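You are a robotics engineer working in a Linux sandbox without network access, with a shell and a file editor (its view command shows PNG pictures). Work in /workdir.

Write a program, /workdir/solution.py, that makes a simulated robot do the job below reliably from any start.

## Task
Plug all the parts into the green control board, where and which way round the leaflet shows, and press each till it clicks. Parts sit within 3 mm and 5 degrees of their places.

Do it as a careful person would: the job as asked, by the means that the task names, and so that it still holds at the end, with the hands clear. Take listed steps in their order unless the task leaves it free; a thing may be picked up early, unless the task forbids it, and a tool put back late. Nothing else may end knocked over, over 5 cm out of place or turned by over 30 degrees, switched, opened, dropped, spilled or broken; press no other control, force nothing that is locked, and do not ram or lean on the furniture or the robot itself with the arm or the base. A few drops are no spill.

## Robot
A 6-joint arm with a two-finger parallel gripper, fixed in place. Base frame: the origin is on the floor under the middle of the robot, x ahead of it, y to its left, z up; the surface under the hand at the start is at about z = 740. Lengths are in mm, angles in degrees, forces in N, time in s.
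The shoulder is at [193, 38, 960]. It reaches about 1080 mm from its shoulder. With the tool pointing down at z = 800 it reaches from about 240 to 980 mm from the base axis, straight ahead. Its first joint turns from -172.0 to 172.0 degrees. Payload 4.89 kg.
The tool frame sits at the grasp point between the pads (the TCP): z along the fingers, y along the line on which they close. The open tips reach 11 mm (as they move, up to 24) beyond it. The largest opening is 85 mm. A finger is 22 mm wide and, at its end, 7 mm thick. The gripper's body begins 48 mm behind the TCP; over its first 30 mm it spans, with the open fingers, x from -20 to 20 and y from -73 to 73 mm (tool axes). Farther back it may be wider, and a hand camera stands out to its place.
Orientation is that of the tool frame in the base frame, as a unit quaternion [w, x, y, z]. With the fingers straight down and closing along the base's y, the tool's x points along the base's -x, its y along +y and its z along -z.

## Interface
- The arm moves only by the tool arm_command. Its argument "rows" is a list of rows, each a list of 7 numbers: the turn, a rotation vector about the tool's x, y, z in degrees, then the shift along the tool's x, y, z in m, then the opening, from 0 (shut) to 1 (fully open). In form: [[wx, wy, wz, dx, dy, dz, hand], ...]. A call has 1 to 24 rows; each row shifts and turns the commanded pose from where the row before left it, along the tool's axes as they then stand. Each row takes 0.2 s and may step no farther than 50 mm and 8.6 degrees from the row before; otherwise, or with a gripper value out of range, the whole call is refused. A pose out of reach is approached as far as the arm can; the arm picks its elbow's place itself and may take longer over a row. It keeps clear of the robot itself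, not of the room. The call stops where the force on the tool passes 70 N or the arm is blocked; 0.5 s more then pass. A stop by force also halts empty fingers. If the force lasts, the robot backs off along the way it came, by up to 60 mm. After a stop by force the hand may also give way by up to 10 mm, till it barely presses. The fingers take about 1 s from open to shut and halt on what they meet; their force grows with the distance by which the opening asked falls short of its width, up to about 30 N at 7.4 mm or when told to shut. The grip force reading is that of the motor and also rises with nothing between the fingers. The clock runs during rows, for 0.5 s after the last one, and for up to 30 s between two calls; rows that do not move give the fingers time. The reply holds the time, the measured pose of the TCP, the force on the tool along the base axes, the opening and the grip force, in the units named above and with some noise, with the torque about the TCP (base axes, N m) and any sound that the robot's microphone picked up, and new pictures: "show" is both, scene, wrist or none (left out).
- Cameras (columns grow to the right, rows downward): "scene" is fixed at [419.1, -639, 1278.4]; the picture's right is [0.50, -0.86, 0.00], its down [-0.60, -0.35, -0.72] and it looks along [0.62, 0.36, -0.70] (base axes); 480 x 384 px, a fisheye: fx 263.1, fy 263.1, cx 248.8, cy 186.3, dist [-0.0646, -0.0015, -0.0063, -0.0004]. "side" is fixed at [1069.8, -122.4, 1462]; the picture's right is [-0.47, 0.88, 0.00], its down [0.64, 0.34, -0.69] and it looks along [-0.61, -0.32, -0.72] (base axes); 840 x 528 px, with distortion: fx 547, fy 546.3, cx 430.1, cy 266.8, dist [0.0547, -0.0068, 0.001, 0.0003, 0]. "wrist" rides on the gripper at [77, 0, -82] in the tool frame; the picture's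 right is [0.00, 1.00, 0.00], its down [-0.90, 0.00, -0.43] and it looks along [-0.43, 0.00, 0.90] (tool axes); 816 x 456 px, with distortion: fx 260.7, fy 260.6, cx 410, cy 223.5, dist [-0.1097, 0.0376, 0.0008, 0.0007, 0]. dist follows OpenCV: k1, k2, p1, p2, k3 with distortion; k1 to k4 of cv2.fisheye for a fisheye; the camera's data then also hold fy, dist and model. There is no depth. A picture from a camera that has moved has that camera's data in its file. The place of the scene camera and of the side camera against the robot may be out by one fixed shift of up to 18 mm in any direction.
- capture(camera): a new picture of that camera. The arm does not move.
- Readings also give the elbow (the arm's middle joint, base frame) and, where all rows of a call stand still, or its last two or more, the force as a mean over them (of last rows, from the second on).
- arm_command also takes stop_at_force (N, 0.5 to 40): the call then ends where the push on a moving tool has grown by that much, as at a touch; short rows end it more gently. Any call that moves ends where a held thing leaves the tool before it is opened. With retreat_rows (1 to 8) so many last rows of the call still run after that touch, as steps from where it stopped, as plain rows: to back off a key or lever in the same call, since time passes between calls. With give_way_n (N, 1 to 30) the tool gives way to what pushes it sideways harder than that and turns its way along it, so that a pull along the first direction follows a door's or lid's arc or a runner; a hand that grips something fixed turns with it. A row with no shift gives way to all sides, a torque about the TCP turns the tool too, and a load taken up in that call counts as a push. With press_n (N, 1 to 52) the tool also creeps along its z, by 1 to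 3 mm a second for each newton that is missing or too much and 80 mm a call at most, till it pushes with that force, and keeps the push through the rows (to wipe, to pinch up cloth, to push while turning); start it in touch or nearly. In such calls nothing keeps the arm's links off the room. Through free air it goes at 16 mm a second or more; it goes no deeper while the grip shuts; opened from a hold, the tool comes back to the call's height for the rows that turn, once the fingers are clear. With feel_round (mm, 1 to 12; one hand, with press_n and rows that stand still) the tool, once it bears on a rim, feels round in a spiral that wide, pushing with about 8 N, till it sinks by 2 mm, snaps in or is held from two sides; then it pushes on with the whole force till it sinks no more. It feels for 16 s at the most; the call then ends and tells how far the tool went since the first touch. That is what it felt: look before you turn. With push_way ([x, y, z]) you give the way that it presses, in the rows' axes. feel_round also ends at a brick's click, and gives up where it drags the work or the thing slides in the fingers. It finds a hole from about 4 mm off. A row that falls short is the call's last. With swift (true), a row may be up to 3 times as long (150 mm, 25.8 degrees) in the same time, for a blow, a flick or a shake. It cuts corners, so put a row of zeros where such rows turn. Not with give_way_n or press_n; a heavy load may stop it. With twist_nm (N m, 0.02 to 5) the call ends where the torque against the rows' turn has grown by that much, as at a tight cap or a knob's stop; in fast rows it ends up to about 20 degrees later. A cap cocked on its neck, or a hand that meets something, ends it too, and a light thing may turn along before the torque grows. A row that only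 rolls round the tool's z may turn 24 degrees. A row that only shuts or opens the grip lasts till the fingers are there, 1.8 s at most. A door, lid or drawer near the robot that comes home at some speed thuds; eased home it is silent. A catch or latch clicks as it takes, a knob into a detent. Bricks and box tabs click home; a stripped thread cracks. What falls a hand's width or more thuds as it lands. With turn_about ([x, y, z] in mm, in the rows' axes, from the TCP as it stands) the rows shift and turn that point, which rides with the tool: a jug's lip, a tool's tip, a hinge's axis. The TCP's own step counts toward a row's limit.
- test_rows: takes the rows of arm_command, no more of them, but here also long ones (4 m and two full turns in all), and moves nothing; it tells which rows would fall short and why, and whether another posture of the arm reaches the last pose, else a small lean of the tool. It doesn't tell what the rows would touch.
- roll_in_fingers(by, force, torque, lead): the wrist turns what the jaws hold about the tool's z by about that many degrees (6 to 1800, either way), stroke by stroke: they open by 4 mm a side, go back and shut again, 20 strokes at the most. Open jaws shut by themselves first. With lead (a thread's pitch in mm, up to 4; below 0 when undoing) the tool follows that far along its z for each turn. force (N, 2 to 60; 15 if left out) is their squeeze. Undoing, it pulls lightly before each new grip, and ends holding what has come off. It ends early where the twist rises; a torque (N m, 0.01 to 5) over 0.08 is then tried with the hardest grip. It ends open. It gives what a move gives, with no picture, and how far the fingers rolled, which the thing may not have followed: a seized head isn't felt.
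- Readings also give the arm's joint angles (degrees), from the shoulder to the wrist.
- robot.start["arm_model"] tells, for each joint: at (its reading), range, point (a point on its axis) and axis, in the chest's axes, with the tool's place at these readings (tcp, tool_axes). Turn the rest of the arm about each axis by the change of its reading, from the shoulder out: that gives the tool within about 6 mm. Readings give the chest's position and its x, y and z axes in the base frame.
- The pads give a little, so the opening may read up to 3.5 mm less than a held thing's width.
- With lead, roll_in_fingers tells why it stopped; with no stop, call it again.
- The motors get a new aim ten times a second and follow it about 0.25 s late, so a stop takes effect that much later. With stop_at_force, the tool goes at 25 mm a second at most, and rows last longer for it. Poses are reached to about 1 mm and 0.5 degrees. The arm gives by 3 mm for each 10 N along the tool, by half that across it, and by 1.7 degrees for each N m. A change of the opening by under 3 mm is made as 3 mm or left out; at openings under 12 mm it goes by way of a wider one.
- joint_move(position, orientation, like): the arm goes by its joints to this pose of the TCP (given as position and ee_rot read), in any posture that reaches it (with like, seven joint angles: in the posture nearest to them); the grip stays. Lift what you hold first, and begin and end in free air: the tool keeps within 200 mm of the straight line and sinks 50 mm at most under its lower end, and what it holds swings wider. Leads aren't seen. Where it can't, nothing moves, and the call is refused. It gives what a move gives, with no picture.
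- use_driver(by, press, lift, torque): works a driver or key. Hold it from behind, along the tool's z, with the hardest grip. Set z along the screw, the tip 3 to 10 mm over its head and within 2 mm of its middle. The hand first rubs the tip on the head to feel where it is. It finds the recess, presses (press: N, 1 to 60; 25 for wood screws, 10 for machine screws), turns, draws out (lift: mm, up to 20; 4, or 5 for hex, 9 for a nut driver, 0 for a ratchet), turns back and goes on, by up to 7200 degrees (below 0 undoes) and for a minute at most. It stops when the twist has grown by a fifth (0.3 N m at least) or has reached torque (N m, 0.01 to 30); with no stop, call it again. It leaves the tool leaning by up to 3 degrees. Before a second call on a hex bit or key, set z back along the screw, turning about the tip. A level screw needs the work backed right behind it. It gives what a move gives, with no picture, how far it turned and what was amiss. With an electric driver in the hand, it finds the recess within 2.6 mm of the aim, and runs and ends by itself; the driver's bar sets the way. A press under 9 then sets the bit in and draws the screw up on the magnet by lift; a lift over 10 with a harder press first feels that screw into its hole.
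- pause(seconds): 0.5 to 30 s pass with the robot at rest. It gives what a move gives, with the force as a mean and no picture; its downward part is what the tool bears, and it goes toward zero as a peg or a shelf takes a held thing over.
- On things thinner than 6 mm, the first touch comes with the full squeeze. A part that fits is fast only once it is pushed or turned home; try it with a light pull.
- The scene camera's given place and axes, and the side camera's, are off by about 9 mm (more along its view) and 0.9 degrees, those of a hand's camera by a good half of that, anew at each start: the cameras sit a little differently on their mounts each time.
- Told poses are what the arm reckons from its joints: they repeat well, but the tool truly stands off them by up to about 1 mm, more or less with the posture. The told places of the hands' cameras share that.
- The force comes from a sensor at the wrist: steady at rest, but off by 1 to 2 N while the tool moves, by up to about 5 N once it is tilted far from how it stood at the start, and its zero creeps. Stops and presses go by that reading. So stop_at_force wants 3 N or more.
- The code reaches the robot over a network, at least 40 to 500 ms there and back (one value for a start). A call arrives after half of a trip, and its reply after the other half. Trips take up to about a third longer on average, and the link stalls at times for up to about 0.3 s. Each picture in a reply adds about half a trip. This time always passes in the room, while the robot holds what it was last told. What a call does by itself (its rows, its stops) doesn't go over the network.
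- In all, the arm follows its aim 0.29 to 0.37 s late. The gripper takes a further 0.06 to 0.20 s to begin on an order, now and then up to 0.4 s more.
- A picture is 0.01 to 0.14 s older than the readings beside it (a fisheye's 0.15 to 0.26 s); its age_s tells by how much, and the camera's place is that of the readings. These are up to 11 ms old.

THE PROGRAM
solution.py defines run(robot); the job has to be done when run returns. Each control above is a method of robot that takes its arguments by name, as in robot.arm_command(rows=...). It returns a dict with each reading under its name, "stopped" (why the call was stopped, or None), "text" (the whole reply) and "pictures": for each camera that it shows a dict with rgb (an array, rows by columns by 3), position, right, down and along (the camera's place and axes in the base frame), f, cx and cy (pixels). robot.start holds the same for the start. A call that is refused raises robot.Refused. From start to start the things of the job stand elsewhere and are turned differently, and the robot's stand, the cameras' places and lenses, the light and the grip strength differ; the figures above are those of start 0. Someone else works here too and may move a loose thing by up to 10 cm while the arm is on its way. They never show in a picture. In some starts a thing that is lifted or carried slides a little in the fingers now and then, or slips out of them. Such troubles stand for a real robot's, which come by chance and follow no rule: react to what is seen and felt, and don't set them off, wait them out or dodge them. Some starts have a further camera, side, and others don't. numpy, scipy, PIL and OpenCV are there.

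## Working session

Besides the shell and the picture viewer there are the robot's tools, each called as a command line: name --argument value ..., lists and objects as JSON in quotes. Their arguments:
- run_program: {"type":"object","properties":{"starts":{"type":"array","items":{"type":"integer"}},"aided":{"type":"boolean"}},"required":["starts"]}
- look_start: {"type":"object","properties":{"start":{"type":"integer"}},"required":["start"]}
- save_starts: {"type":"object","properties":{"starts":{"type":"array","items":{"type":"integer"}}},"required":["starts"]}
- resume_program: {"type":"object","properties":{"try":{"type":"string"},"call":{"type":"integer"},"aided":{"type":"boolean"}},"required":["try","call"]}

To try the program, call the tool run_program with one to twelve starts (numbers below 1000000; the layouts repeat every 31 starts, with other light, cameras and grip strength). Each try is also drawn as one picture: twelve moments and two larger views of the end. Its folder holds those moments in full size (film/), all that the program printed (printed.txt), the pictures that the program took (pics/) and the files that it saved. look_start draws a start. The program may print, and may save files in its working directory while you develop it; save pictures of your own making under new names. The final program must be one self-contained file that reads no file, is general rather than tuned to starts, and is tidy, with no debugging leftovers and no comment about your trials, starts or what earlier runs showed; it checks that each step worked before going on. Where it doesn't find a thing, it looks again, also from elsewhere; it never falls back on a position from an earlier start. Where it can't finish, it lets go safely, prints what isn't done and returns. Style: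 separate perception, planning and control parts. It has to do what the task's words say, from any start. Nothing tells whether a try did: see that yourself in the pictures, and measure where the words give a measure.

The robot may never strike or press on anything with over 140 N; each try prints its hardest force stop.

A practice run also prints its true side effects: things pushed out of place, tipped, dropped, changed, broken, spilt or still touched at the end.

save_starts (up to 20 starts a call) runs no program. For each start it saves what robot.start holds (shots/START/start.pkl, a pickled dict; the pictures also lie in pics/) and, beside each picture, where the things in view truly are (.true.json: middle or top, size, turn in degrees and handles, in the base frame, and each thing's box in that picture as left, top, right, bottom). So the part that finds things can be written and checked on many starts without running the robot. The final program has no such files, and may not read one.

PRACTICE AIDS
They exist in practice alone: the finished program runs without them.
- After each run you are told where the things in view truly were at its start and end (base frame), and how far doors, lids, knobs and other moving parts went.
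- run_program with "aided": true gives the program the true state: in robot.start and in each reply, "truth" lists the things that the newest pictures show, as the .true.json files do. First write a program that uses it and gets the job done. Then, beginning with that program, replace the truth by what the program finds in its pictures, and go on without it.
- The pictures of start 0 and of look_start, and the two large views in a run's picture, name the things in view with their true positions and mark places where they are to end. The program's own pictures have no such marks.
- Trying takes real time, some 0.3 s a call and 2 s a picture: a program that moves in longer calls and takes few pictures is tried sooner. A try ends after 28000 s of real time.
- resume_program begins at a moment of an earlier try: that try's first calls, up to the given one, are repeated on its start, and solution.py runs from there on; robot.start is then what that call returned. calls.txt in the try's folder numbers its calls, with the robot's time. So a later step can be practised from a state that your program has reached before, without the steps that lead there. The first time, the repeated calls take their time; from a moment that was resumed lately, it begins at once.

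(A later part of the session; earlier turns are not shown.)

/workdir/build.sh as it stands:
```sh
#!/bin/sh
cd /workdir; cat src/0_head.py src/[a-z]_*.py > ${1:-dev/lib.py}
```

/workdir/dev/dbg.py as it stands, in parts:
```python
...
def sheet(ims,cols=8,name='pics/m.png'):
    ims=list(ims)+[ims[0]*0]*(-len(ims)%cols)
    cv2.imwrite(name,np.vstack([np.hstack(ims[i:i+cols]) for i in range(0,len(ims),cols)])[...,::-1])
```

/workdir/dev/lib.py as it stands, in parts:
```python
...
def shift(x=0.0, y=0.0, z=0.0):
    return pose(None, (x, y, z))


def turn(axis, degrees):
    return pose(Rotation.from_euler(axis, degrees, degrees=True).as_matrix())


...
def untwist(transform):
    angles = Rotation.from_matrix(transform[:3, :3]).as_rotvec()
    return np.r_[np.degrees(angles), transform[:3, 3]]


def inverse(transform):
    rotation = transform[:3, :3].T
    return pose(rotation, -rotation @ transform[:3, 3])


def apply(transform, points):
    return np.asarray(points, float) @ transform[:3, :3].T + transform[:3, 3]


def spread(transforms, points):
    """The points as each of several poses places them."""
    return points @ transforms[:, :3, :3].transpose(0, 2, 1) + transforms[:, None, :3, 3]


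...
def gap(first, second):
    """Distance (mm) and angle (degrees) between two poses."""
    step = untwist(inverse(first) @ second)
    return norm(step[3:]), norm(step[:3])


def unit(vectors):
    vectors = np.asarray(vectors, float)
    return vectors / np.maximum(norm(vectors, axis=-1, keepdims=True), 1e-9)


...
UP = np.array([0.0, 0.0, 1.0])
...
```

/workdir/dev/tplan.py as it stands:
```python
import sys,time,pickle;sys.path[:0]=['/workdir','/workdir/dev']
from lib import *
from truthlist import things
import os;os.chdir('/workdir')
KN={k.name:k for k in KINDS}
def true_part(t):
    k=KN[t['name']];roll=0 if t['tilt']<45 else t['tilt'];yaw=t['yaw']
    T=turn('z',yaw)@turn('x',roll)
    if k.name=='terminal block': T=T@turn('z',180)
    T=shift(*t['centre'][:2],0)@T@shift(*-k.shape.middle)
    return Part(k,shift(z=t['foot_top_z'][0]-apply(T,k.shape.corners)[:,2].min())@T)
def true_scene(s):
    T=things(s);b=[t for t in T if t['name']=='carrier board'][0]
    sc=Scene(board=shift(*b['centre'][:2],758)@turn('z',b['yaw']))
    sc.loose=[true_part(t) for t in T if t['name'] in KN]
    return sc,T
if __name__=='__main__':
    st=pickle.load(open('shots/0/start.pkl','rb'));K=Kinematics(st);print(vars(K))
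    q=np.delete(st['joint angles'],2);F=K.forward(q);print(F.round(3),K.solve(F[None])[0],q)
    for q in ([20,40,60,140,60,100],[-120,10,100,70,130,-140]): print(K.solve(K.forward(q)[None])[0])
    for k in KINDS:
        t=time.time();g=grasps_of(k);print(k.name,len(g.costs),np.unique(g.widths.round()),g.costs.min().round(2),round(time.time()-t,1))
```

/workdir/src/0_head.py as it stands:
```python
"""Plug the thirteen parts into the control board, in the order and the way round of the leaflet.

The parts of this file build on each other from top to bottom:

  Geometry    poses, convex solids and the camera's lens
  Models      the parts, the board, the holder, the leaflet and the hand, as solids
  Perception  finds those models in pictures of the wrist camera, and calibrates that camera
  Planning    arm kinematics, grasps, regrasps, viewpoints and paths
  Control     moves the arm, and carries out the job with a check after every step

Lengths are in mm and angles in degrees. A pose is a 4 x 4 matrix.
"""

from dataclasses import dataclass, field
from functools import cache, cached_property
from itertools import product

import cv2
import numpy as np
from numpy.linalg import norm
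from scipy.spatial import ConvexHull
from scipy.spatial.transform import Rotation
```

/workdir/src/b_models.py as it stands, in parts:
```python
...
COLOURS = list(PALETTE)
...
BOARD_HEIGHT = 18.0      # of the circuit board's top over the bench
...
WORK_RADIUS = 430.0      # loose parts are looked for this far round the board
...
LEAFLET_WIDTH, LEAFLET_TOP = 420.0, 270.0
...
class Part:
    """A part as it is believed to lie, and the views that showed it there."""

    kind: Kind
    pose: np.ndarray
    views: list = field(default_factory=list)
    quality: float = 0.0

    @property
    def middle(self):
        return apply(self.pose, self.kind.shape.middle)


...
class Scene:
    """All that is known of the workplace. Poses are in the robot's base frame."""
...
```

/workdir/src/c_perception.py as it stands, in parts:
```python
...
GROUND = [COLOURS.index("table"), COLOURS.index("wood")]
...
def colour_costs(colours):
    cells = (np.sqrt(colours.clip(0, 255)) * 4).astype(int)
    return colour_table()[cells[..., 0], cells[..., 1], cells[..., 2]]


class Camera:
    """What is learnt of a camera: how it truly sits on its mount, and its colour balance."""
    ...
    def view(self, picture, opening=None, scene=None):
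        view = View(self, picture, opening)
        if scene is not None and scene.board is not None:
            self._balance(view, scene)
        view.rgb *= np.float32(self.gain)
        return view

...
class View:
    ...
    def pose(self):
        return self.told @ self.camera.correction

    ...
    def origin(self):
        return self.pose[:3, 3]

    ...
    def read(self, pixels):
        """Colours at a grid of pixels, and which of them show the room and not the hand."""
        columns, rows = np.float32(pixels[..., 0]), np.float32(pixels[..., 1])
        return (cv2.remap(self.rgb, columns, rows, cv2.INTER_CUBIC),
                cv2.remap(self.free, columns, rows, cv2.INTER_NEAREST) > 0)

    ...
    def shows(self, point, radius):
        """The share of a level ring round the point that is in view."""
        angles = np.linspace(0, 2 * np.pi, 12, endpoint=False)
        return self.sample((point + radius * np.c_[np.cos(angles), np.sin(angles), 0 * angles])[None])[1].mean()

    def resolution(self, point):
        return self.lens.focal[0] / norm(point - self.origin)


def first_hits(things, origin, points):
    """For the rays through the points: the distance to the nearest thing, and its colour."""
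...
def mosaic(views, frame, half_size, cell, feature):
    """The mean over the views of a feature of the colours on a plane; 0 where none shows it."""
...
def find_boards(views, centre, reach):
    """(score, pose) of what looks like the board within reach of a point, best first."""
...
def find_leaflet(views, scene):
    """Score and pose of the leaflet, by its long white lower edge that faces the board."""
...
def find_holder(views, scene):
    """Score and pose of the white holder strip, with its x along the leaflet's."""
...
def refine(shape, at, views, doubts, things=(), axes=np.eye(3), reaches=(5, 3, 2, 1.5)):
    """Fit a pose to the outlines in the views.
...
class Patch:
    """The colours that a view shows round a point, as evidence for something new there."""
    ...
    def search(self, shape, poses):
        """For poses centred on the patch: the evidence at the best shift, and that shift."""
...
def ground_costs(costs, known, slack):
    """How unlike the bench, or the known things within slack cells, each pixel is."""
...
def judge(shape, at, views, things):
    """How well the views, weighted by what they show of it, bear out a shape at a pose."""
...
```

```bash
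cd /workdir; cat >> src/c_perception.py <<'E'


# ---- loose parts ----

CONVINCING = 0.3         # the least quality at which a part counts as found


def find_spots(view, scene, without=None):
    """(strength, point) of the places where something lies that isn't yet accounted for."""
    cell, frame = 1.5, scene.bench @ shift(z=8)
    colours, seen = view.flat(frame, WORK_RADIUS, cell)
    steps = (np.arange(len(seen)) - len(seen) // 2) * cell
    points = apply(frame, np.stack([*np.meshgrid(steps, steps), np.zeros(seen.shape)], -1))
    seen &= (apply(inverse(scene.leaflet), points)[..., 1] < 0) | (
        np.abs(apply(inverse(scene.leaflet), points)[..., 0]) > LEAFLET_WIDTH / 2 + 20)
    seen &= norm(points - view.origin, axis=-1) < view.lens.focal[0] / 0.7
    known = np.full(seen.shape, GROUND[0])
    known[seen] = first_hits(scene.things(without), view.origin, points[seen])[1]
    costs = colour_costs(colours)
    telling = [i for i, name in enumerate(COLOURS) if name not in ("silver", "white", "pcb")]
    new = np.float32((ground_costs(costs, known, 2) - costs[..., telling].min(-1) > 1.2) & seen)
    bench = np.float32(((costs[..., GROUND[0]] < 3) | (known != GROUND[0])) & seen)
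    response = cv2.GaussianBlur(new, (0, 0), 5 / cell) - 0.6 * cv2.GaussianBlur(new, (0, 0), 15 / cell)
    response *= cv2.GaussianBlur(bench, (0, 0), 20 / cell) > 0.22
    peaks = (response == cv2.dilate(response, np.ones((13, 13)))) & (response > 0.25)
    return list(zip(response[peaks], points[peaks]))


def best_views(views, point, count):
    """The views that show the point best."""
    def worth(view):
        return view.shows(point, 22) ** 2 * view.resolution(point) * unit(view.origin - point)[2]
    return sorted((view for view in views if view.shows(point, 10) > 0.6), key=worth, reverse=True)[:count]


def levels_under(point, scene):
    """The heights over the bench on which a part at this point may lie."""
    x, y, _ = np.abs(apply(inverse(scene.board), point))
    if x < 125 and y < 95:
        return [BOARD_HEIGHT + 3] * bool(x < 105 and y < 75) + [5.0] * bool(x > 95 or y > 65)
    if scene.holder is not None and (np.abs(apply(inverse(scene.holder), point)[:2]) < (128, 38)).all():
        return [3.0]
    return [0.0]


def guess_poses(kind, patch, floor, any_tilt):
    """(evidence, pose) for the ways in which the kind could lie on the floor in the patch."""
    shape = kind.shape
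    attitudes = [rest for rest, _ in kind.rests]
    if any_tilt:
        attitudes = [turn("x", tilt) @ turn("z", roll) for tilt in np.arange(0, 181, 22.5)
                     for roll in np.arange(0, 360 / kind.symmetry, 22.5 / max(np.sin(np.radians(tilt)), 0.01))]
    turns = np.array([turn("z", yaw) @ attitude for attitude in attitudes for yaw in range(0, 360, 15)])
    turns[:, :3, 3] = 0
    middles = spread(turns, shape.middle[None])[:, 0]
    heights = floor + middles[:, 2] - spread(turns, shape.corners)[..., 2].min(1)

    def placed(targets):
        sights = targets - patch.origin
        poses = turns.copy()
        poses[:, :3, 3] = patch.origin + sights * ((heights - patch.origin[2]) / sights[..., 2])[:, None] - middles
        return poses

    evidence, shifts = patch.search(shape, placed(patch.centre))
    guesses = []
    for index in np.argsort(-evidence)[:60]:
        at = placed(patch.centre + shifts)[index]
        if all(turn_between(kind, at, other) > 35 for _, other in guesses):
            guesses.append((evidence[index], at))
    return guesses


def turn_between(kind, first, second):
    """The angle between two poses of a part, but for turns that make no difference to it."""
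    traces = [np.trace(first[:3, :3].T @ (second @ twin)[:3, :3]) for twin in kind.twins]
    return np.degrees(np.arccos(np.clip((max(traces) - 1) / 2, -1, 1)))


def settle(kind, at, views, scene, things, reaches=(5, 3, 2, 1.5)):
    """Refine the pose of a part that lies flat on the bench, or anyhow on something else."""
    lowest = apply(at, kind.shape.corners)[:, 2].min() - scene.bench[2, 3]
    flat = levels_under(apply(at, kind.shape.middle), scene) == [0.0] and abs(lowest) < 1.5
    doubts = (0.4, 0.4, 30, 15, 15, 0.4) if flat else (20, 20, 30, 15, 15, 10)
    if flat:
        at = level_out(kind, at, scene.bench[2, 3], 4) 
    return refine(kind.shape, at, views, doubts, things, reaches=reaches)


def level_out(kind, at, floor, limit):
    """The nearest pose in which the part rests on the floor, if it is within limit degrees."""
    ups = np.array([(rest @ twin)[2, :3] for rest, _ in kind.rests for twin in kind.twins])
    up = ups[(ups @ at[2, :3]).argmax()]
    if up @ at[2, :3] < np.cos(np.radians(limit)):
        return at
    middle = shift(*apply(at, kind.shape.middle))
    at = middle @ pose(Rotation.align_vectors([UP], [at[:3, :3] @ up])[0].as_matrix()) @ inverse(middle) @ at
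    return shift(z=floor - apply(at, kind.shape.corners)[:, 2].min()) @ at


def identify(point, views, kinds, scene, without=None, any_tilt=False):
    """The part of one of these kinds that best explains the views at a point, or None."""
    views = best_views(views, point, 3)
    if not views:
        return None
    things = scene.things(without)
    guesses = []
    for kind in kinds:
        patch = Patch(views[0], point, kind.shape.radius + 16, kind.shape.radius / 15, things)
        marked = patch.gains[..., [COLOURS.index(name) for name in kind.mark]].max(-1) > 1.2
        if marked.sum() * patch.cell ** 2 > 10:
            for level in levels_under(point, scene):
                found = guess_poses(kind, patch, scene.bench[2, 3] + level, any_tilt)
                guesses += [(evidence, kind, at) for evidence, at in found[:8 if len(kinds) == 1 else 3]]
    guesses.sort(key=lambda guess: -guess[0])
    best, best_score = None, 0.0
    for evidence, kind, at in guesses[:8]:
        if evidence > max(100.0, 0.6 * guesses[0][0]):
            at = settle(kind, at, views, scene, things)
            verdict = judge(kind.shape, at, views, things)
            if verdict.score > best_score:
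                best, best_score = Part(kind, at, views, verdict), verdict.score
    return best
E
python3 - <<'E'
s=open('/workdir/src/b_models.py').read()
s=s.replace("    quality: float = 0.0\n","    verdict: object = None\n")
open('/workdir/src/b_models.py','w').write(s)
E
./build.sh; cat > dev/t2.py <<'E'
from dbg import *
ims=[];LF={}
for s in range(31):
    sc0,T=true_scene(s);st=pickle.load(open(f'shots/{s}/start.pkl','rb'));out=[]
    for n in('wrist','side','scene'):
        v=Camera().view(st['pictures'][n],85 if n=='wrist' else None)
        f=find_boards([v],[0,0],1000)
        out.append(f'{n} {f[0][0]:.2f}/{f[1][0]:.2f} {np.round(gap(f[0][1],sc0.board)).astype(int)}')
    sc=Scene(board=sc0.board);cam=Camera()
    vs=[cam.view(st['pictures']['side'],None,sc) for _ in range(2)][1:]
    a,sc.leaflet=find_leaflet(vs,sc);b,sc.holder=find_holder(vs,sc)
    LF[s]=(sc.leaflet,sc.holder)
    print(s,*out,'leaf %.2f'%a,untwist(inverse(sc.bench)@sc.leaflet)[2:5].round(),'holder %.2f'%b,untwist(inverse(sc.bench)@sc.holder)[2:5].round(),sep=' | ')
pickle.dump(LF,open('dev/leaflets.pkl','wb'))
E
time python3 dev/t2.py
```

```text
0 | wrist 1.23/0.48 [2 1] | side 1.10/0.22 [9 1] | scene 1.09/0.51 [9 1] | leaf 0.26 | [-56.  84. 222.] | holder 0.37 | [-11.  74. 135.]/workdir/dev/lib.py:632: RuntimeWarning: invalid value encountered in log
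  return np.stack([greenness, -np.log(green / 70).clip(-0.9, 0.2)], -1)
/workdir/dev/lib.py:624: RuntimeWarning: invalid value encountered in log
  return np.log(level / PALETTE["table"][0]).clip(-0.5, 0.45) * grey
Traceback (most recent call last):
  File "/workdir/dev/t2.py", line 7, in <module>
    f=find_boards([v],[0,0],1000)
  File "/workdir/dev/lib.py", line 649, in find_boards
    found.append((score, frame @ shift(*(np.array(where) - (len(image) - 1) / 2) * cell) @ at))
                         ~~~~~~~~~~~~~~~~~~~~~~~~~~~~~~~~~~~~~~~~~~~~~~~~~~~~~~~~~~~~~~~~^~~~
ValueError: matmul: Input operand 1 does not have enough dimensions (has 0, gufunc core with signature (n?,k),(k,m?)->(n?,m?) requires 1)

real	0m5.151s
user	0m5.433s
sys	0m0.276s
```

```bash
cd /workdir; sed -i 's/return (cv2.remap(self.rgb, columns, rows, cv2.INTER_CUBIC),/return (cv2.remap(self.rgb, columns, rows, cv2.INTER_CUBIC).clip(0),/' src/c_perception.py; ./build.sh; cat > dev/t3.py <<'E'
from dbg import *
ims=[]
for s,n in((0,'side'),(0,'wrist'),(1,'side'),(27,'wrist')):
    sc0,T=true_scene(s);st=pickle.load(open(f'shots/{s}/start.pkl','rb'))
    sc=Scene(board=sc0.board);cam=Camera()
    vs=[cam.view(st['pictures'][n],85 if n=='wrist' else None,sc) for _ in range(2)][1:];print(cam.gain)
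    m=mosaic(vs,sc.bench,470,2,brightness)[::-1]
    ims+=[np.uint8(vs[0].flat(sc.bench,470,2)[0][::-1].clip(0,255)),np.uint8(np.repeat(m*250+128,3,2))]
sheet(ims,4)
E
python3 dev/t3.py
```

```text
[0.84 0.94 0.88]
[0.8  0.88 0.82]
[0.98 1.1  1.04]
[0.6  0.67 0.63]
```

View /workdir/pics/m.png

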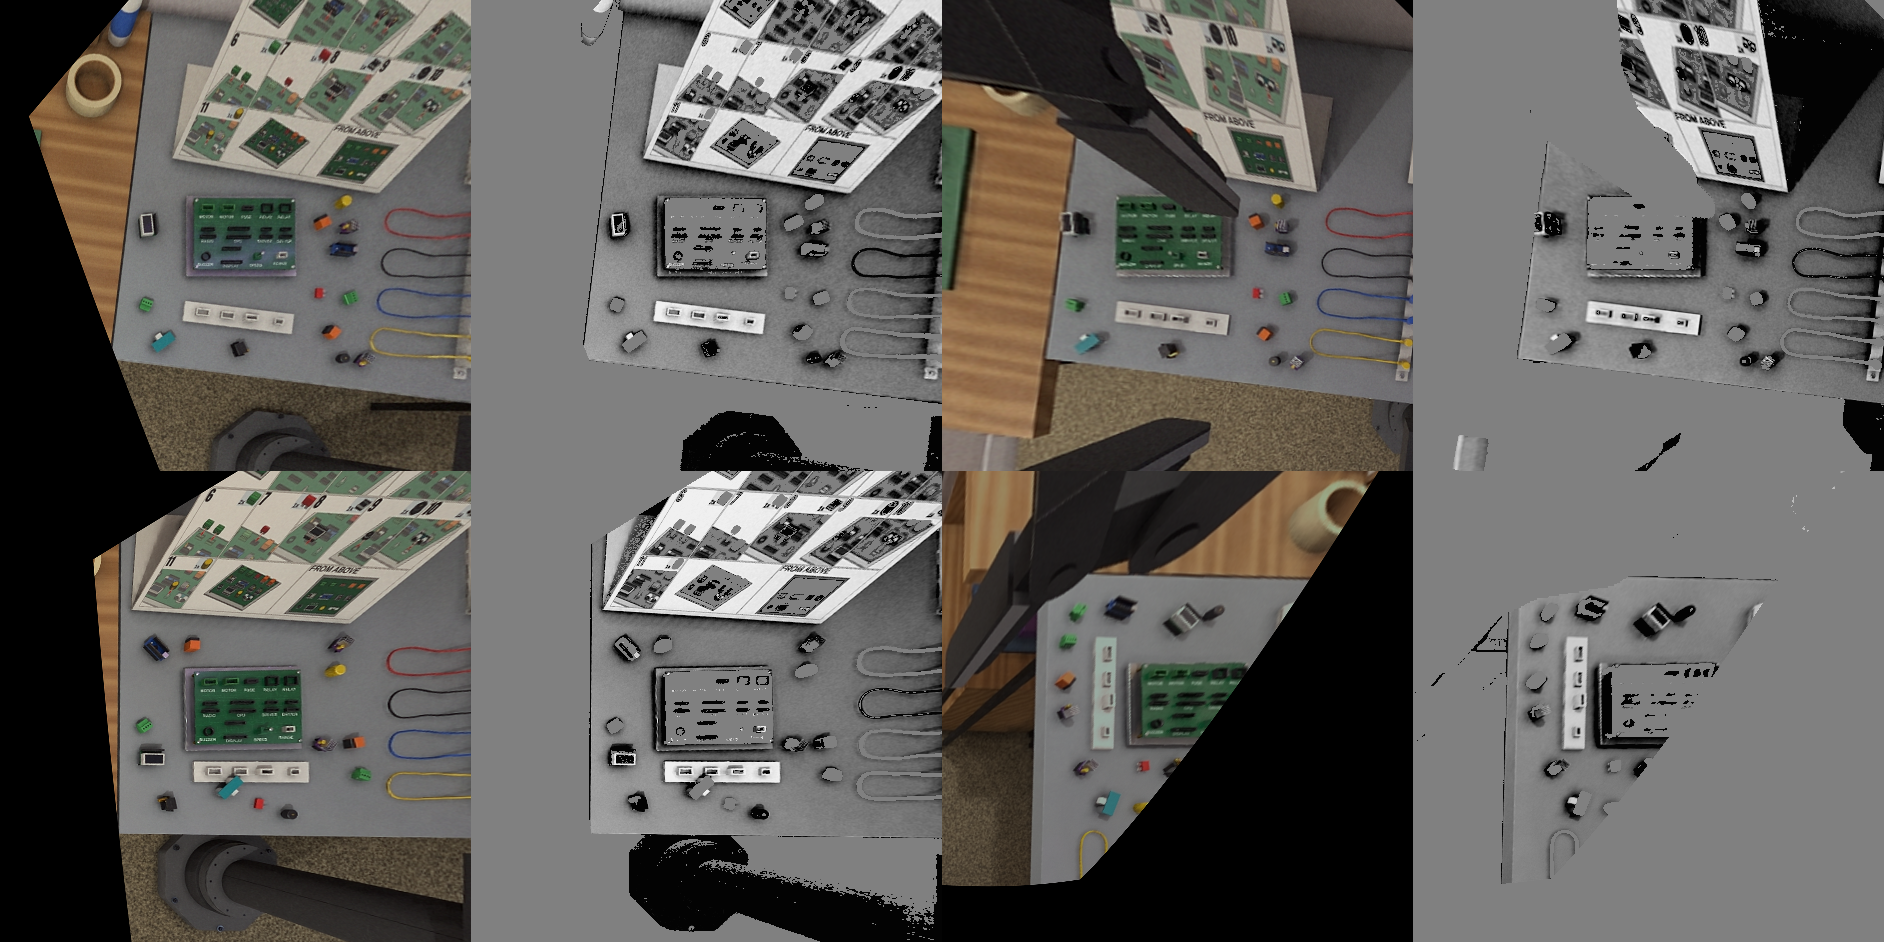

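```bash
cd /workdir; python3 - <<'E'
s=open('/workdir/src/c_perception.py').read()
s=s.replace('''        view.rgb *= np.float32(self.gain)
''','''        burnt = (view.rgb.max(-1) > 248) & (view.rgb.min(-1) > 205)
        view.rgb *= np.float32(self.gain)
        view.rgb[burnt] = view.rgb[burnt].max(-1, keepdims=True)
''')
open('/workdir/src/c_perception.py','w').write(s)
E
./build.sh; time python3 dev/t2.py
```

```text
0 | wrist 1.23/0.48 [2 1] | side 1.10/0.22 [9 1] | scene 1.09/0.51 [9 1] | leaf 0.69 | [-11.  83. 119.] | holder 0.47 | [  -8.    2. -166.]
1 | wrist 1.42/0.56 [3 1] | side 1.43/0.32 [11  2] | scene 1.18/0.46 [9 1] | leaf 0.65 | [ -4.   8. 180.] | holder 0.45 | [   0.   28. -130.]
2 | wrist 0.99/0.61 [6 0] | side 1.56/0.61 [18  0] | scene 1.34/0.55 [50  0] | leaf 0.70 | [  9.  49. 205.] | holder 0.44 | [  -6.  -30. -130.]
3 | wrist 1.53/0.65 [8 0] | side 1.47/0.41 [16  0] | scene 0.86/0.43 [12  0] | leaf 0.69 | [ -3.  -8. 142.] | holder 0.54 | [  -0.  -16. -134.]
4 | wrist 1.59/0.41 [6 0] | side 1.59/0.33 [8 0] | scene 1.13/0.57 [11  0] | leaf 0.69 | [ -3.  58. 195.] | holder 0.48 | [  -0.   -2. -136.]
5 | wrist 0.43/0.17 [60 56] | side 1.49/0.24 [12  1] | scene 1.24/0.62 [11  1] | leaf 0.68 | [  0.  18. 195.] | holder 0.55 | [  -2.  -16. -134.]
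6 | wrist 1.46/0.50 [7 0] | side 1.39/0.56 [22  0] | scene 1.18/0.61 [5 0] | leaf 0.66 | [ 15.  40. 141.] | holder 0.47 | [   9.   39. -180.]
7 | wrist 0.93/0.24 [5 1] | side 1.49/0.53 [17  1] | scene 1.04/0.48 [15  1] | leaf 0.69 | [  2.  35. 160.] | holder 0.48 | [  -2.   15. -120.]
8 | wrist 1.51/0.40 [9 2] | side 1.42/0.50 [8 1] | scene 0.72/0.52 [13  1] | leaf 0.63 | [ -2.  32. 206.] | holder 0.51 | [   4.   40. -125.]
9 | wrist 1.00/0.24 [5 0] | side 1.40/0.35 [19  0] | scene 1.29/0.53 [7 0] | leaf 0.63 | [ 11.  63. 204.] | holder 0.46 | [   3.   21. -135.]
10 | wrist 0.91/0.62 [8 2] | side 1.44/0.34 [14  2] | scene 1.10/0.55 [30  1] | leaf 0.73 | [ 21. -34. 138.] | holder 0.42 | [   9.   36. -162.]
11 | wrist 0.17/0.16 [830  94] | side 1.56/0.42 [13  1] | scene 1.28/0.40 [7 1] | leaf 0.74 | [  5.  48. 157.] | holder 0.46 | [   5.  -13. -172.]
12 | wrist 1.56/0.44 [6 1] | side 1.27/0.21 [7 1] | scene 1.06/0.47 [7 1] | leaf 0.62 | [ -8.  69. 182.] | holder 0.51 | [  -2.  -23. -129.]
13 | wrist 1.32/0.40 [9 2] | side 1.10/0.42 [16  1] | scene 1.16/0.49 [14  2] | leaf 0.72 | [ -6. 137. 152.] | holder 0.50 | [ -10.   10. -152.]
14 | wrist 1.61/0.26 [3 0] | side 1.36/0.30 [15  0] | scene 1.16/0.44 [11  0] | leaf 0.69 | [ -2.  19. 165.] | holder 0.53 | [   1.  -14. -140.]
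15 | wrist 1.11/0.42 [9 0] | side 1.05/0.23 [17  0] | scene 0.99/0.40 [20  0] | leaf 0.68 | [  0.  48. 171.] | holder 0.49 | [  -2.   18. -141.]
16 | wrist 1.62/0.42 [10  0] | side 1.52/0.28 [10  0] | scene 1.18/0.46 [92  0] | leaf 0.70 | [  5.  88. 145.] | holder 0.47 | [   0.    6. -146.]
17 | wrist 1.59/0.28 [4 0] | side 1.22/0.26 [15  0] | scene 1.08/0.56 [12  0] | leaf 0.68 | [ -3. -35. 128.] | holder 0.50 | [  -3.  -73. -134.]
18 | wrist 0.63/0.28 [10  0] | side 1.49/0.52 [28  0] | scene 0.86/0.33 [16  0] | leaf 0.69 | [  7. -16. 143.] | holder 0.49 | [   6.  -12. -154.]
19 | wrist 1.29/0.23 [3 1] | side 1.51/0.35 [12  1] | scene 1.29/0.64 [29  2] | leaf 0.72 | [  0.  24. 180.] | holder 0.50 | [  -2.  -23. -131.]
20 | wrist 0.88/0.58 [4 0] | side 1.58/0.57 [14  0] | scene 1.39/0.51 [34  0] | leaf 0.66 | [ -4.  10. 201.] | holder 0.46 | [  -3.   62. -119.]
21 | wrist 1.40/0.36 [16  1] | side 1.11/0.19 [5 1] | scene 0.89/0.48 [3 1] | leaf 0.67 | [  5.  40. 181.] | holder 0.51 | [  -2.  -21. -123.]
22 | wrist 1.18/0.48 [9 0] | side 1.59/0.28 [23  0] | scene 1.19/0.53 [14  0] | leaf 0.68 | [ -6.  18. 170.] | holder 0.49 | [   0.  -26. -142.]
23 | wrist 0.36/0.17 [298  81] | side 1.26/0.23 [5 0] | scene 1.21/0.57 [42  0] | leaf 0.63 | [ -8.  24. 203.] | holder 0.48 | [  -3.    4. -116.]
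24 | wrist 1.23/0.48 [1 1] | side 1.54/0.52 [11  1] | scene 1.13/0.60 [12  1] | leaf 0.68 | [  6.  48. 207.] | holder 0.53 | [   5.    9. -118.]
25 | wrist 1.63/0.37 [7 0] | side 1.51/0.58 [4 0] | scene 1.08/0.37 [19  0] | leaf 0.63 | [ -2. -14. 153.] | holder 0.43 | [  -6.    2. -137.]
26 | wrist 1.50/0.31 [7 1] | side 1.19/0.40 [19  1] | scene 1.31/0.55 [17  1] | leaf 0.73 | [  3.   5. 126.] | holder 0.47 | [   6. -115. -167.]
27 | wrist 1.14/0.36 [6 1] | side 1.58/0.54 [13  2] | scene 1.26/0.22 [9 1] | leaf 0.71 | [-101.  162.  -33.] | holder 0.49 | [ -92. -158.   12.]
28 | wrist 0.83/0.16 [9 2] | side 1.09/0.27 [7 1] | scene 1.10/0.60 [6 2] | leaf 0.70 | [  3.  34. 158.] | holder 0.51 | [   5.   43. -139.]
29 | wrist 1.66/0.37 [11  0] | side 1.44/0.29 [7 0] | scene 1.28/0.61 [32  0] | leaf 0.71 | [  2.  77. 158.] | holder 0.48 | [  -0.    4. -142.]
30 | wrist 1.28/0.44 [6 0] | side 1.22/0.49 [26  0] | scene 1.25/0.59 [2 0] | leaf 0.69 | [ -3.  50. 205.] | holder 0.45 | [  -0.   58. -116.]
real	1m59.807s
user	2m5.870s
sys	0m3.984s
```

```bash
cd /workdir && ls -la . src dev runs && cat build.sh && wc -l src/*.py && cat src/0_head.py src/a_geometry.py
```

```text
.:
total 44
drwxr-xr-x  8 agent agent 4096 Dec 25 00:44 .
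drwxr-xr-x 22 root  root  4096 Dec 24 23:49 ..
-rwxr-xr-x  1 agent agent   75 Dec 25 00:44 build.sh
drwxr-xr-x  2 agent agent 4096 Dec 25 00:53 dev
drwxr-xr-x  2 agent agent 4096 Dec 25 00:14 pics
drwxr-xr-x  9 agent agent 4096 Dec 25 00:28 runs
drwxr-xr-x 33 agent agent 4096 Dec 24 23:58 shots
-rw-r--r--  1 agent agent 3116 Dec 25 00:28 solution.py
drwxr-xr-x  2 agent agent 4096 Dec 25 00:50 src
drwxr-xr-x  3 agent agent 4096 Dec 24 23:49 start0
-rw-r--r--  1 agent agent  558 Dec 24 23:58 truthlist.py

dev:
total 26368
drwxr-xr-x 2 agent agent     4096 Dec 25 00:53 .
drwxr-xr-x 8 agent agent     4096 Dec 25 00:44 ..
-rw-r--r-- 1 agent agent     3808 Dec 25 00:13 ba.py
-rw-r--r-- 1 agent agent 26802935 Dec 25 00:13 ba0.pkl
-rw-r--r-- 1 agent agent     4166 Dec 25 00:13 base.py
-rw-r--r-- 1 agent agent     5474 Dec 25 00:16 core0.py
-rw-r--r-- 1 agent agent     1331 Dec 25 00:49 dbg.py
-rw-r--r-- 1 agent agent      888 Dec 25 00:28 e1.py
-rw-r--r-- 1 agent agent     3525 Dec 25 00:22 fit1.py
-rw-r--r-- 1 agent agent     1921 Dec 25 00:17 fit2.py
-rw-r--r-- 1 agent agent      961 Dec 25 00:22 fit3.py
-rw-r--r-- 1 agent agent     1708 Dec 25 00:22 fit4.py
-rw-r--r-- 1 agent agent     1021 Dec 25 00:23 fit5.py
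-rw-r--r-- 1 agent agent     1427 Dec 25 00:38 fit6.py
-rw-r--r-- 1 agent agent     1218 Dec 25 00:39 fit7.py
-rw-r--r-- 1 agent agent    10166 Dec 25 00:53 leaflets.pkl
-rw-r--r-- 1 agent agent    66485 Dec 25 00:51 lib.py
-rw-r--r-- 1 agent agent     2464 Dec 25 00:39 poses0.pkl
-rw-r--r-- 1 agent agent      405 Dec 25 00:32 show1.py
-rw-r--r-- 1 agent agent      857 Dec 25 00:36 show2.py
-rw-r--r-- 1 agent agent      725 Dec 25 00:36 show3.py
-rw-r--r-- 1 agent agent      876 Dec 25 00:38 show4.py
-rw-r--r-- 1 agent agent      883 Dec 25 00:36 stats.py
-rw-r--r-- 1 agent agent     1459 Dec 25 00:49 t1.py
-rw-r--r-- 1 agent agent      801 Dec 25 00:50 t2.py
-rw-r--r-- 1 agent agent      473 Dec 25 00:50 t3.py
-rw-r--r-- 1 agent agent      994 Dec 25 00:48 tcol.py
-rw-r--r-- 1 agent agent     1176 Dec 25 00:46 tplan.py
-rw-r--r-- 1 agent agent     2228 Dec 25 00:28 xp.py

runs:
total 36
drwxr-xr-x 9 agent agent 4096 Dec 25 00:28 .
drwxr-xr-x 8 agent agent 4096 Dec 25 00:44 ..
drwxr-xr-x 3 agent agent 4096 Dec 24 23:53 002_start1
drwxr-xr-x 4 agent agent 4096 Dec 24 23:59 004_start0
drwxr-xr-x 4 agent agent 4096 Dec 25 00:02 005_start0
drwxr-xr-x 4 agent agent 4096 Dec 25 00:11 006_start0
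drwxr-xr-x 4 agent agent 4096 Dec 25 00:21 007_start0
drwxr-xr-x 4 agent agent 4096 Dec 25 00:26 008_start0
drwxr-xr-x 4 agent agent 4096 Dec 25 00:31 009_start0

src:
total 84
drwxr-xr-x 2 agent agent  4096 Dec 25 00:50 .
drwxr-xr-x 8 agent agent  4096 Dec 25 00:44 ..
-rw-r--r-- 1 agent agent   883 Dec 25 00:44 0_head.py
-rw-r--r-- 1 agent agent  8469 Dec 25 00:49 a_geometry.py
-rw-r--r-- 1 agent agent 10456 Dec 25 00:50 b_models.py
-rw-r--r-- 1 agent agent 30444 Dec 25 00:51 c_perception.py
-rw-r--r-- 1 agent agent 16233 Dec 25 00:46 d_planning.py
#!/bin/sh
cd /workdir; cat src/0_head.py src/[a-z]_*.py > ${1:-dev/lib.py}
   24 src/0_head.py
  201 src/a_geometry.py
  215 src/b_models.py
  608 src/c_perception.py
  311 src/d_planning.py
 1359 total
"""Plug the thirteen parts into the control board, in the order and the way round of the leaflet.

The parts of this file build on each other from top to bottom:

  Geometry    poses, convex solids and the camera's lens
  Models      the parts, the board, the holder, the leaflet and the hand, as solids
  Perception  finds those models in pictures of the wrist camera, and calibrates that camera
  Planning    arm kinematics, grasps, regrasps, viewpoints and paths
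  Control     moves the arm, and carries out the job with a check after every step

Lengths are in mm and angles in degrees. A pose is a 4 x 4 matrix.
"""

from dataclasses import dataclass, field
from functools import cache, cached_property
from itertools import product

import cv2
import numpy as np
from numpy.linalg import norm
from scipy.spatial import ConvexHull
from scipy.spatial.transform import Rotation


# ======================================================================================
# Geometry: poses, convex solids, the camera
# ======================================================================================

def pose(rotation=None, position=(0, 0, 0)):
    out = np.eye(4)
    if rotation is not None:
        out[:3, :3] = rotation
    out[:3, 3] = position
    return out


def shift(x=0.0, y=0.0, z=0.0):
    return pose(None, (x, y, z))


def turn(axis, degrees):
    return pose(Rotation.from_euler(axis, degrees, degrees=True).as_matrix())


def twist(vector):
    """Pose from a rotation vector (degrees) followed by a shift (mm)."""
    return pose(cv2.Rodrigues(np.radians(np.asarray(vector[:3], float)))[0], vector[3:6])


def untwist(transform):
    angles = Rotation.from_matrix(transform[:3, :3]).as_rotvec()
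    return np.r_[np.degrees(angles), transform[:3, 3]]


def inverse(transform):
    rotation = transform[:3, :3].T
    return pose(rotation, -rotation @ transform[:3, 3])


def apply(transform, points):
    return np.asarray(points, float) @ transform[:3, :3].T + transform[:3, 3]


def spread(transforms, points):
    """The points as each of several poses places them."""
    return points @ transforms[:, :3, :3].transpose(0, 2, 1) + transforms[:, None, :3, 3]


def blend(start, end, share):
    """The pose that lies this share of the straight way from start to end."""
    return start @ twist(untwist(inverse(start) @ end) * share)


def gap(first, second):
    """Distance (mm) and angle (degrees) between two poses."""
    step = untwist(inverse(first) @ second)
    return norm(step[3:]), norm(step[:3])


def unit(vectors):
    vectors = np.asarray(vectors, float)
    return vectors / np.maximum(norm(vectors, axis=-1, keepdims=True), 1e-9)


def heading(vector):
    return float(np.degrees(np.arctan2(vector[1], vector[0])))


def wrap(degrees):
    return (degrees + 180.0) % 360.0 - 180.0


def solve_robustly(residuals, start, rounds=8, scale=2.0, exact=0):
    """Gauss-Newton on whitened residuals; but for the last exact ones, outliers count less."""
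    values = np.array(start, float)
    for _ in range(rounds):
        error = residuals(values)
        jacobian = np.array([(residuals(values + 1e-3 * axis) - error) / 1e-3
                             for axis in np.eye(len(values))])
        weights = 1 / np.sqrt(1 + (error / scale) ** 2)
        weights[len(weights) - exact:] = 1
        weighted = jacobian * weights
        step = np.linalg.solve(weighted @ jacobian.T + 1e-6 * np.eye(len(values)), -weighted @ error)
        values += step
        if np.abs(step).max() < 2e-3:
            break
    return values


class Solid:
    """A convex solid of one colour, spanned between two polygons with as many corners."""

    def __init__(self, lower, upper, colour):
        self.lower, self.upper = np.array(lower, float), np.array(upper, float)
        self.colour = colour
        self.corners = np.vstack([self.lower, self.upper])

    def moved(self, transform):
        return Solid(apply(transform, self.lower), apply(transform, self.upper), self.colour)

    def planes(self):
        lower, upper = self.lower, self.upper
        caps = [np.cross(ring[1] - ring[0], ring[2] - ring[1]) for ring in (lower, upper)]
        normals = unit(np.vstack([np.cross(np.roll(lower, -1, 0) - lower, upper - lower), *caps]))
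        anchors = np.vstack([lower, lower[:1], upper[:1]])
        normals *= np.sign(((anchors - self.corners.mean(0)) * normals).sum(1))[:, None]
        return np.c_[normals, (normals * anchors).sum(1)]

    def edges(self):
        starts = np.vstack([self.lower, self.upper, self.lower])
        ends = np.vstack([np.roll(self.lower, -1, 0), np.roll(self.upper, -1, 0), self.upper])
        return starts, ends


def box(length, width, z0, z1, colour, x=0.0, y=0.0, taper=0.0):
    """An upright box; its lower face is drawn in by taper on every side (the upper if negative)."""
    signs = np.array([(-1, -1), (1, -1), (1, 1), (-1, 1)])
    rings = [np.c_[signs * (length / 2 - inset, width / 2 - inset) + (x, y), np.full(4, z)]
             for z, inset in ((z0, max(taper, 0)), (z1, max(-taper, 0)))]
    return Solid(*rings, colour)


def cylinder(diameter, z0, z1, colour, x=0.0, y=0.0, taper=0.0):
    sides = 20 if diameter > 8 else 10
    angles = (np.arange(sides) + 0.5) * 2 * np.pi / sides
    circle = np.c_[np.cos(angles), np.sin(angles)] * (1 + (np.pi / sides) ** 2 / 3)
    rings = [np.c_[circle * (diameter / 2 - inset) + (x, y), np.full(sides, z)]
             for z, inset in ((z0, max(taper, 0)), (z1, max(-taper, 0)))]
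    return Solid(*rings, colour)


class Shape:
    """A union of convex solids that can be ray-cast and measured against."""

    def __init__(self, solids, spacing=1.3):
        self.solids, self.spacing = list(solids), spacing
        planes = [solid.planes() for solid in self.solids]
        self.planes = np.vstack(planes).astype(np.float32)
        self.firsts = np.cumsum([0] + [len(p) for p in planes[:-1]])
        self.colours = np.array([COLOURS.index(solid.colour) for solid in self.solids])
        self.corners = np.vstack([solid.corners for solid in self.solids])
        self.low, self.high = self.corners.min(0), self.corners.max(0)
        self.middle = (self.low + self.high) / 2
        self.radius = norm(self.corners - self.middle, axis=1).max()

    @cached_property
    def edge_samples(self):
        """Points along all edges, and the edges' directions there."""
        points, tangents = [], []
        for solid in self.solids:
            for start, end in zip(*solid.edges()):
                count = int(round(norm(end - start) / self.spacing))
                shares = (np.arange(count) + 0.5) / max(count, 1)
                points.append(start + shares[:, None] * (end - start))
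                tangents.append(np.tile(unit(end - start), (count, 1)))
        return np.vstack(points), np.vstack(tangents)

    def cast(self, origin, rays):
        """Distance to the first hit of each unit ray (inf if none), and the solid that it hits."""
        slope = self.planes[:, :3] @ np.asarray(rays, np.float32).T
        slope[slope == 0] = 1e-9
        reach = (self.planes[:, 3] - self.planes[:, :3] @ np.float32(origin))[:, None] / slope
        enter = np.maximum.reduceat(np.where(slope < 0, reach, -np.inf), self.firsts)
        leave = np.minimum.reduceat(np.where(slope > 0, reach, np.inf), self.firsts)
        enter[(enter > leave) | (enter < 0)] = np.inf
        return enter.min(0), enter.argmin(0)

    def distance(self, points):
        """A lower bound of each point's distance from the shape; negative inside."""
        heights = self.planes[:, :3] @ np.asarray(points, np.float32).T - self.planes[:, 3:]
        return np.maximum.reduceat(heights, self.firsts).min(0)


class Lens:
    """Projection of a pinhole camera with OpenCV distortion, or of a fisheye."""

    def __init__(self, picture):
        self.focal = np.array([picture["f"], picture.get("fy", picture["f"])], float)
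        self.centre = np.array([picture["cx"], picture["cy"]], float)
        self.dist = np.array(picture.get("dist", np.zeros(5)), float)
        self.fisheye = picture.get("model") == "fisheye"
        self.size = np.array(picture["rgb"].shape[1::-1])

    def _distort(self, flat):
        r2 = (flat ** 2).sum(-1, keepdims=True)
        if self.fisheye:
            radius = np.sqrt(r2) + 1e-9
            angle = np.arctan(radius)
            return flat / radius * angle * np.polyval(np.r_[self.dist[3::-1], 1], angle ** 2)
        k1, k2, p1, p2, k3 = np.r_[self.dist, 0][:5]
        skew = 2 * (flat * (p2, p1)).sum(-1, keepdims=True)
        return flat * (1 + r2 * (k1 + r2 * (k2 + r2 * k3)) + skew) + r2 * (p2, p1)

    def project(self, points):
        """Pixels of points in camera axes; those behind or far aside land outside the picture."""
        flat = points[..., :2] / np.maximum(points[..., 2:], 1e-3)
        wide = (flat ** 2).sum(-1, keepdims=True) > (30 if self.fisheye else 4.5)
        return np.where(wide, -1e3, self._distort(np.clip(flat, -6, 6)) * self.focal + self.centre)

    def rays(self, pixels):
        target = (np.asarray(pixels, float) - self.centre) / self.focal
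        flat = target.copy()
        for _ in range(12):
            flat += 0.8 * (target - self._distort(flat))
        return unit(np.concatenate([flat, np.ones_like(flat[..., :1])], -1))
```

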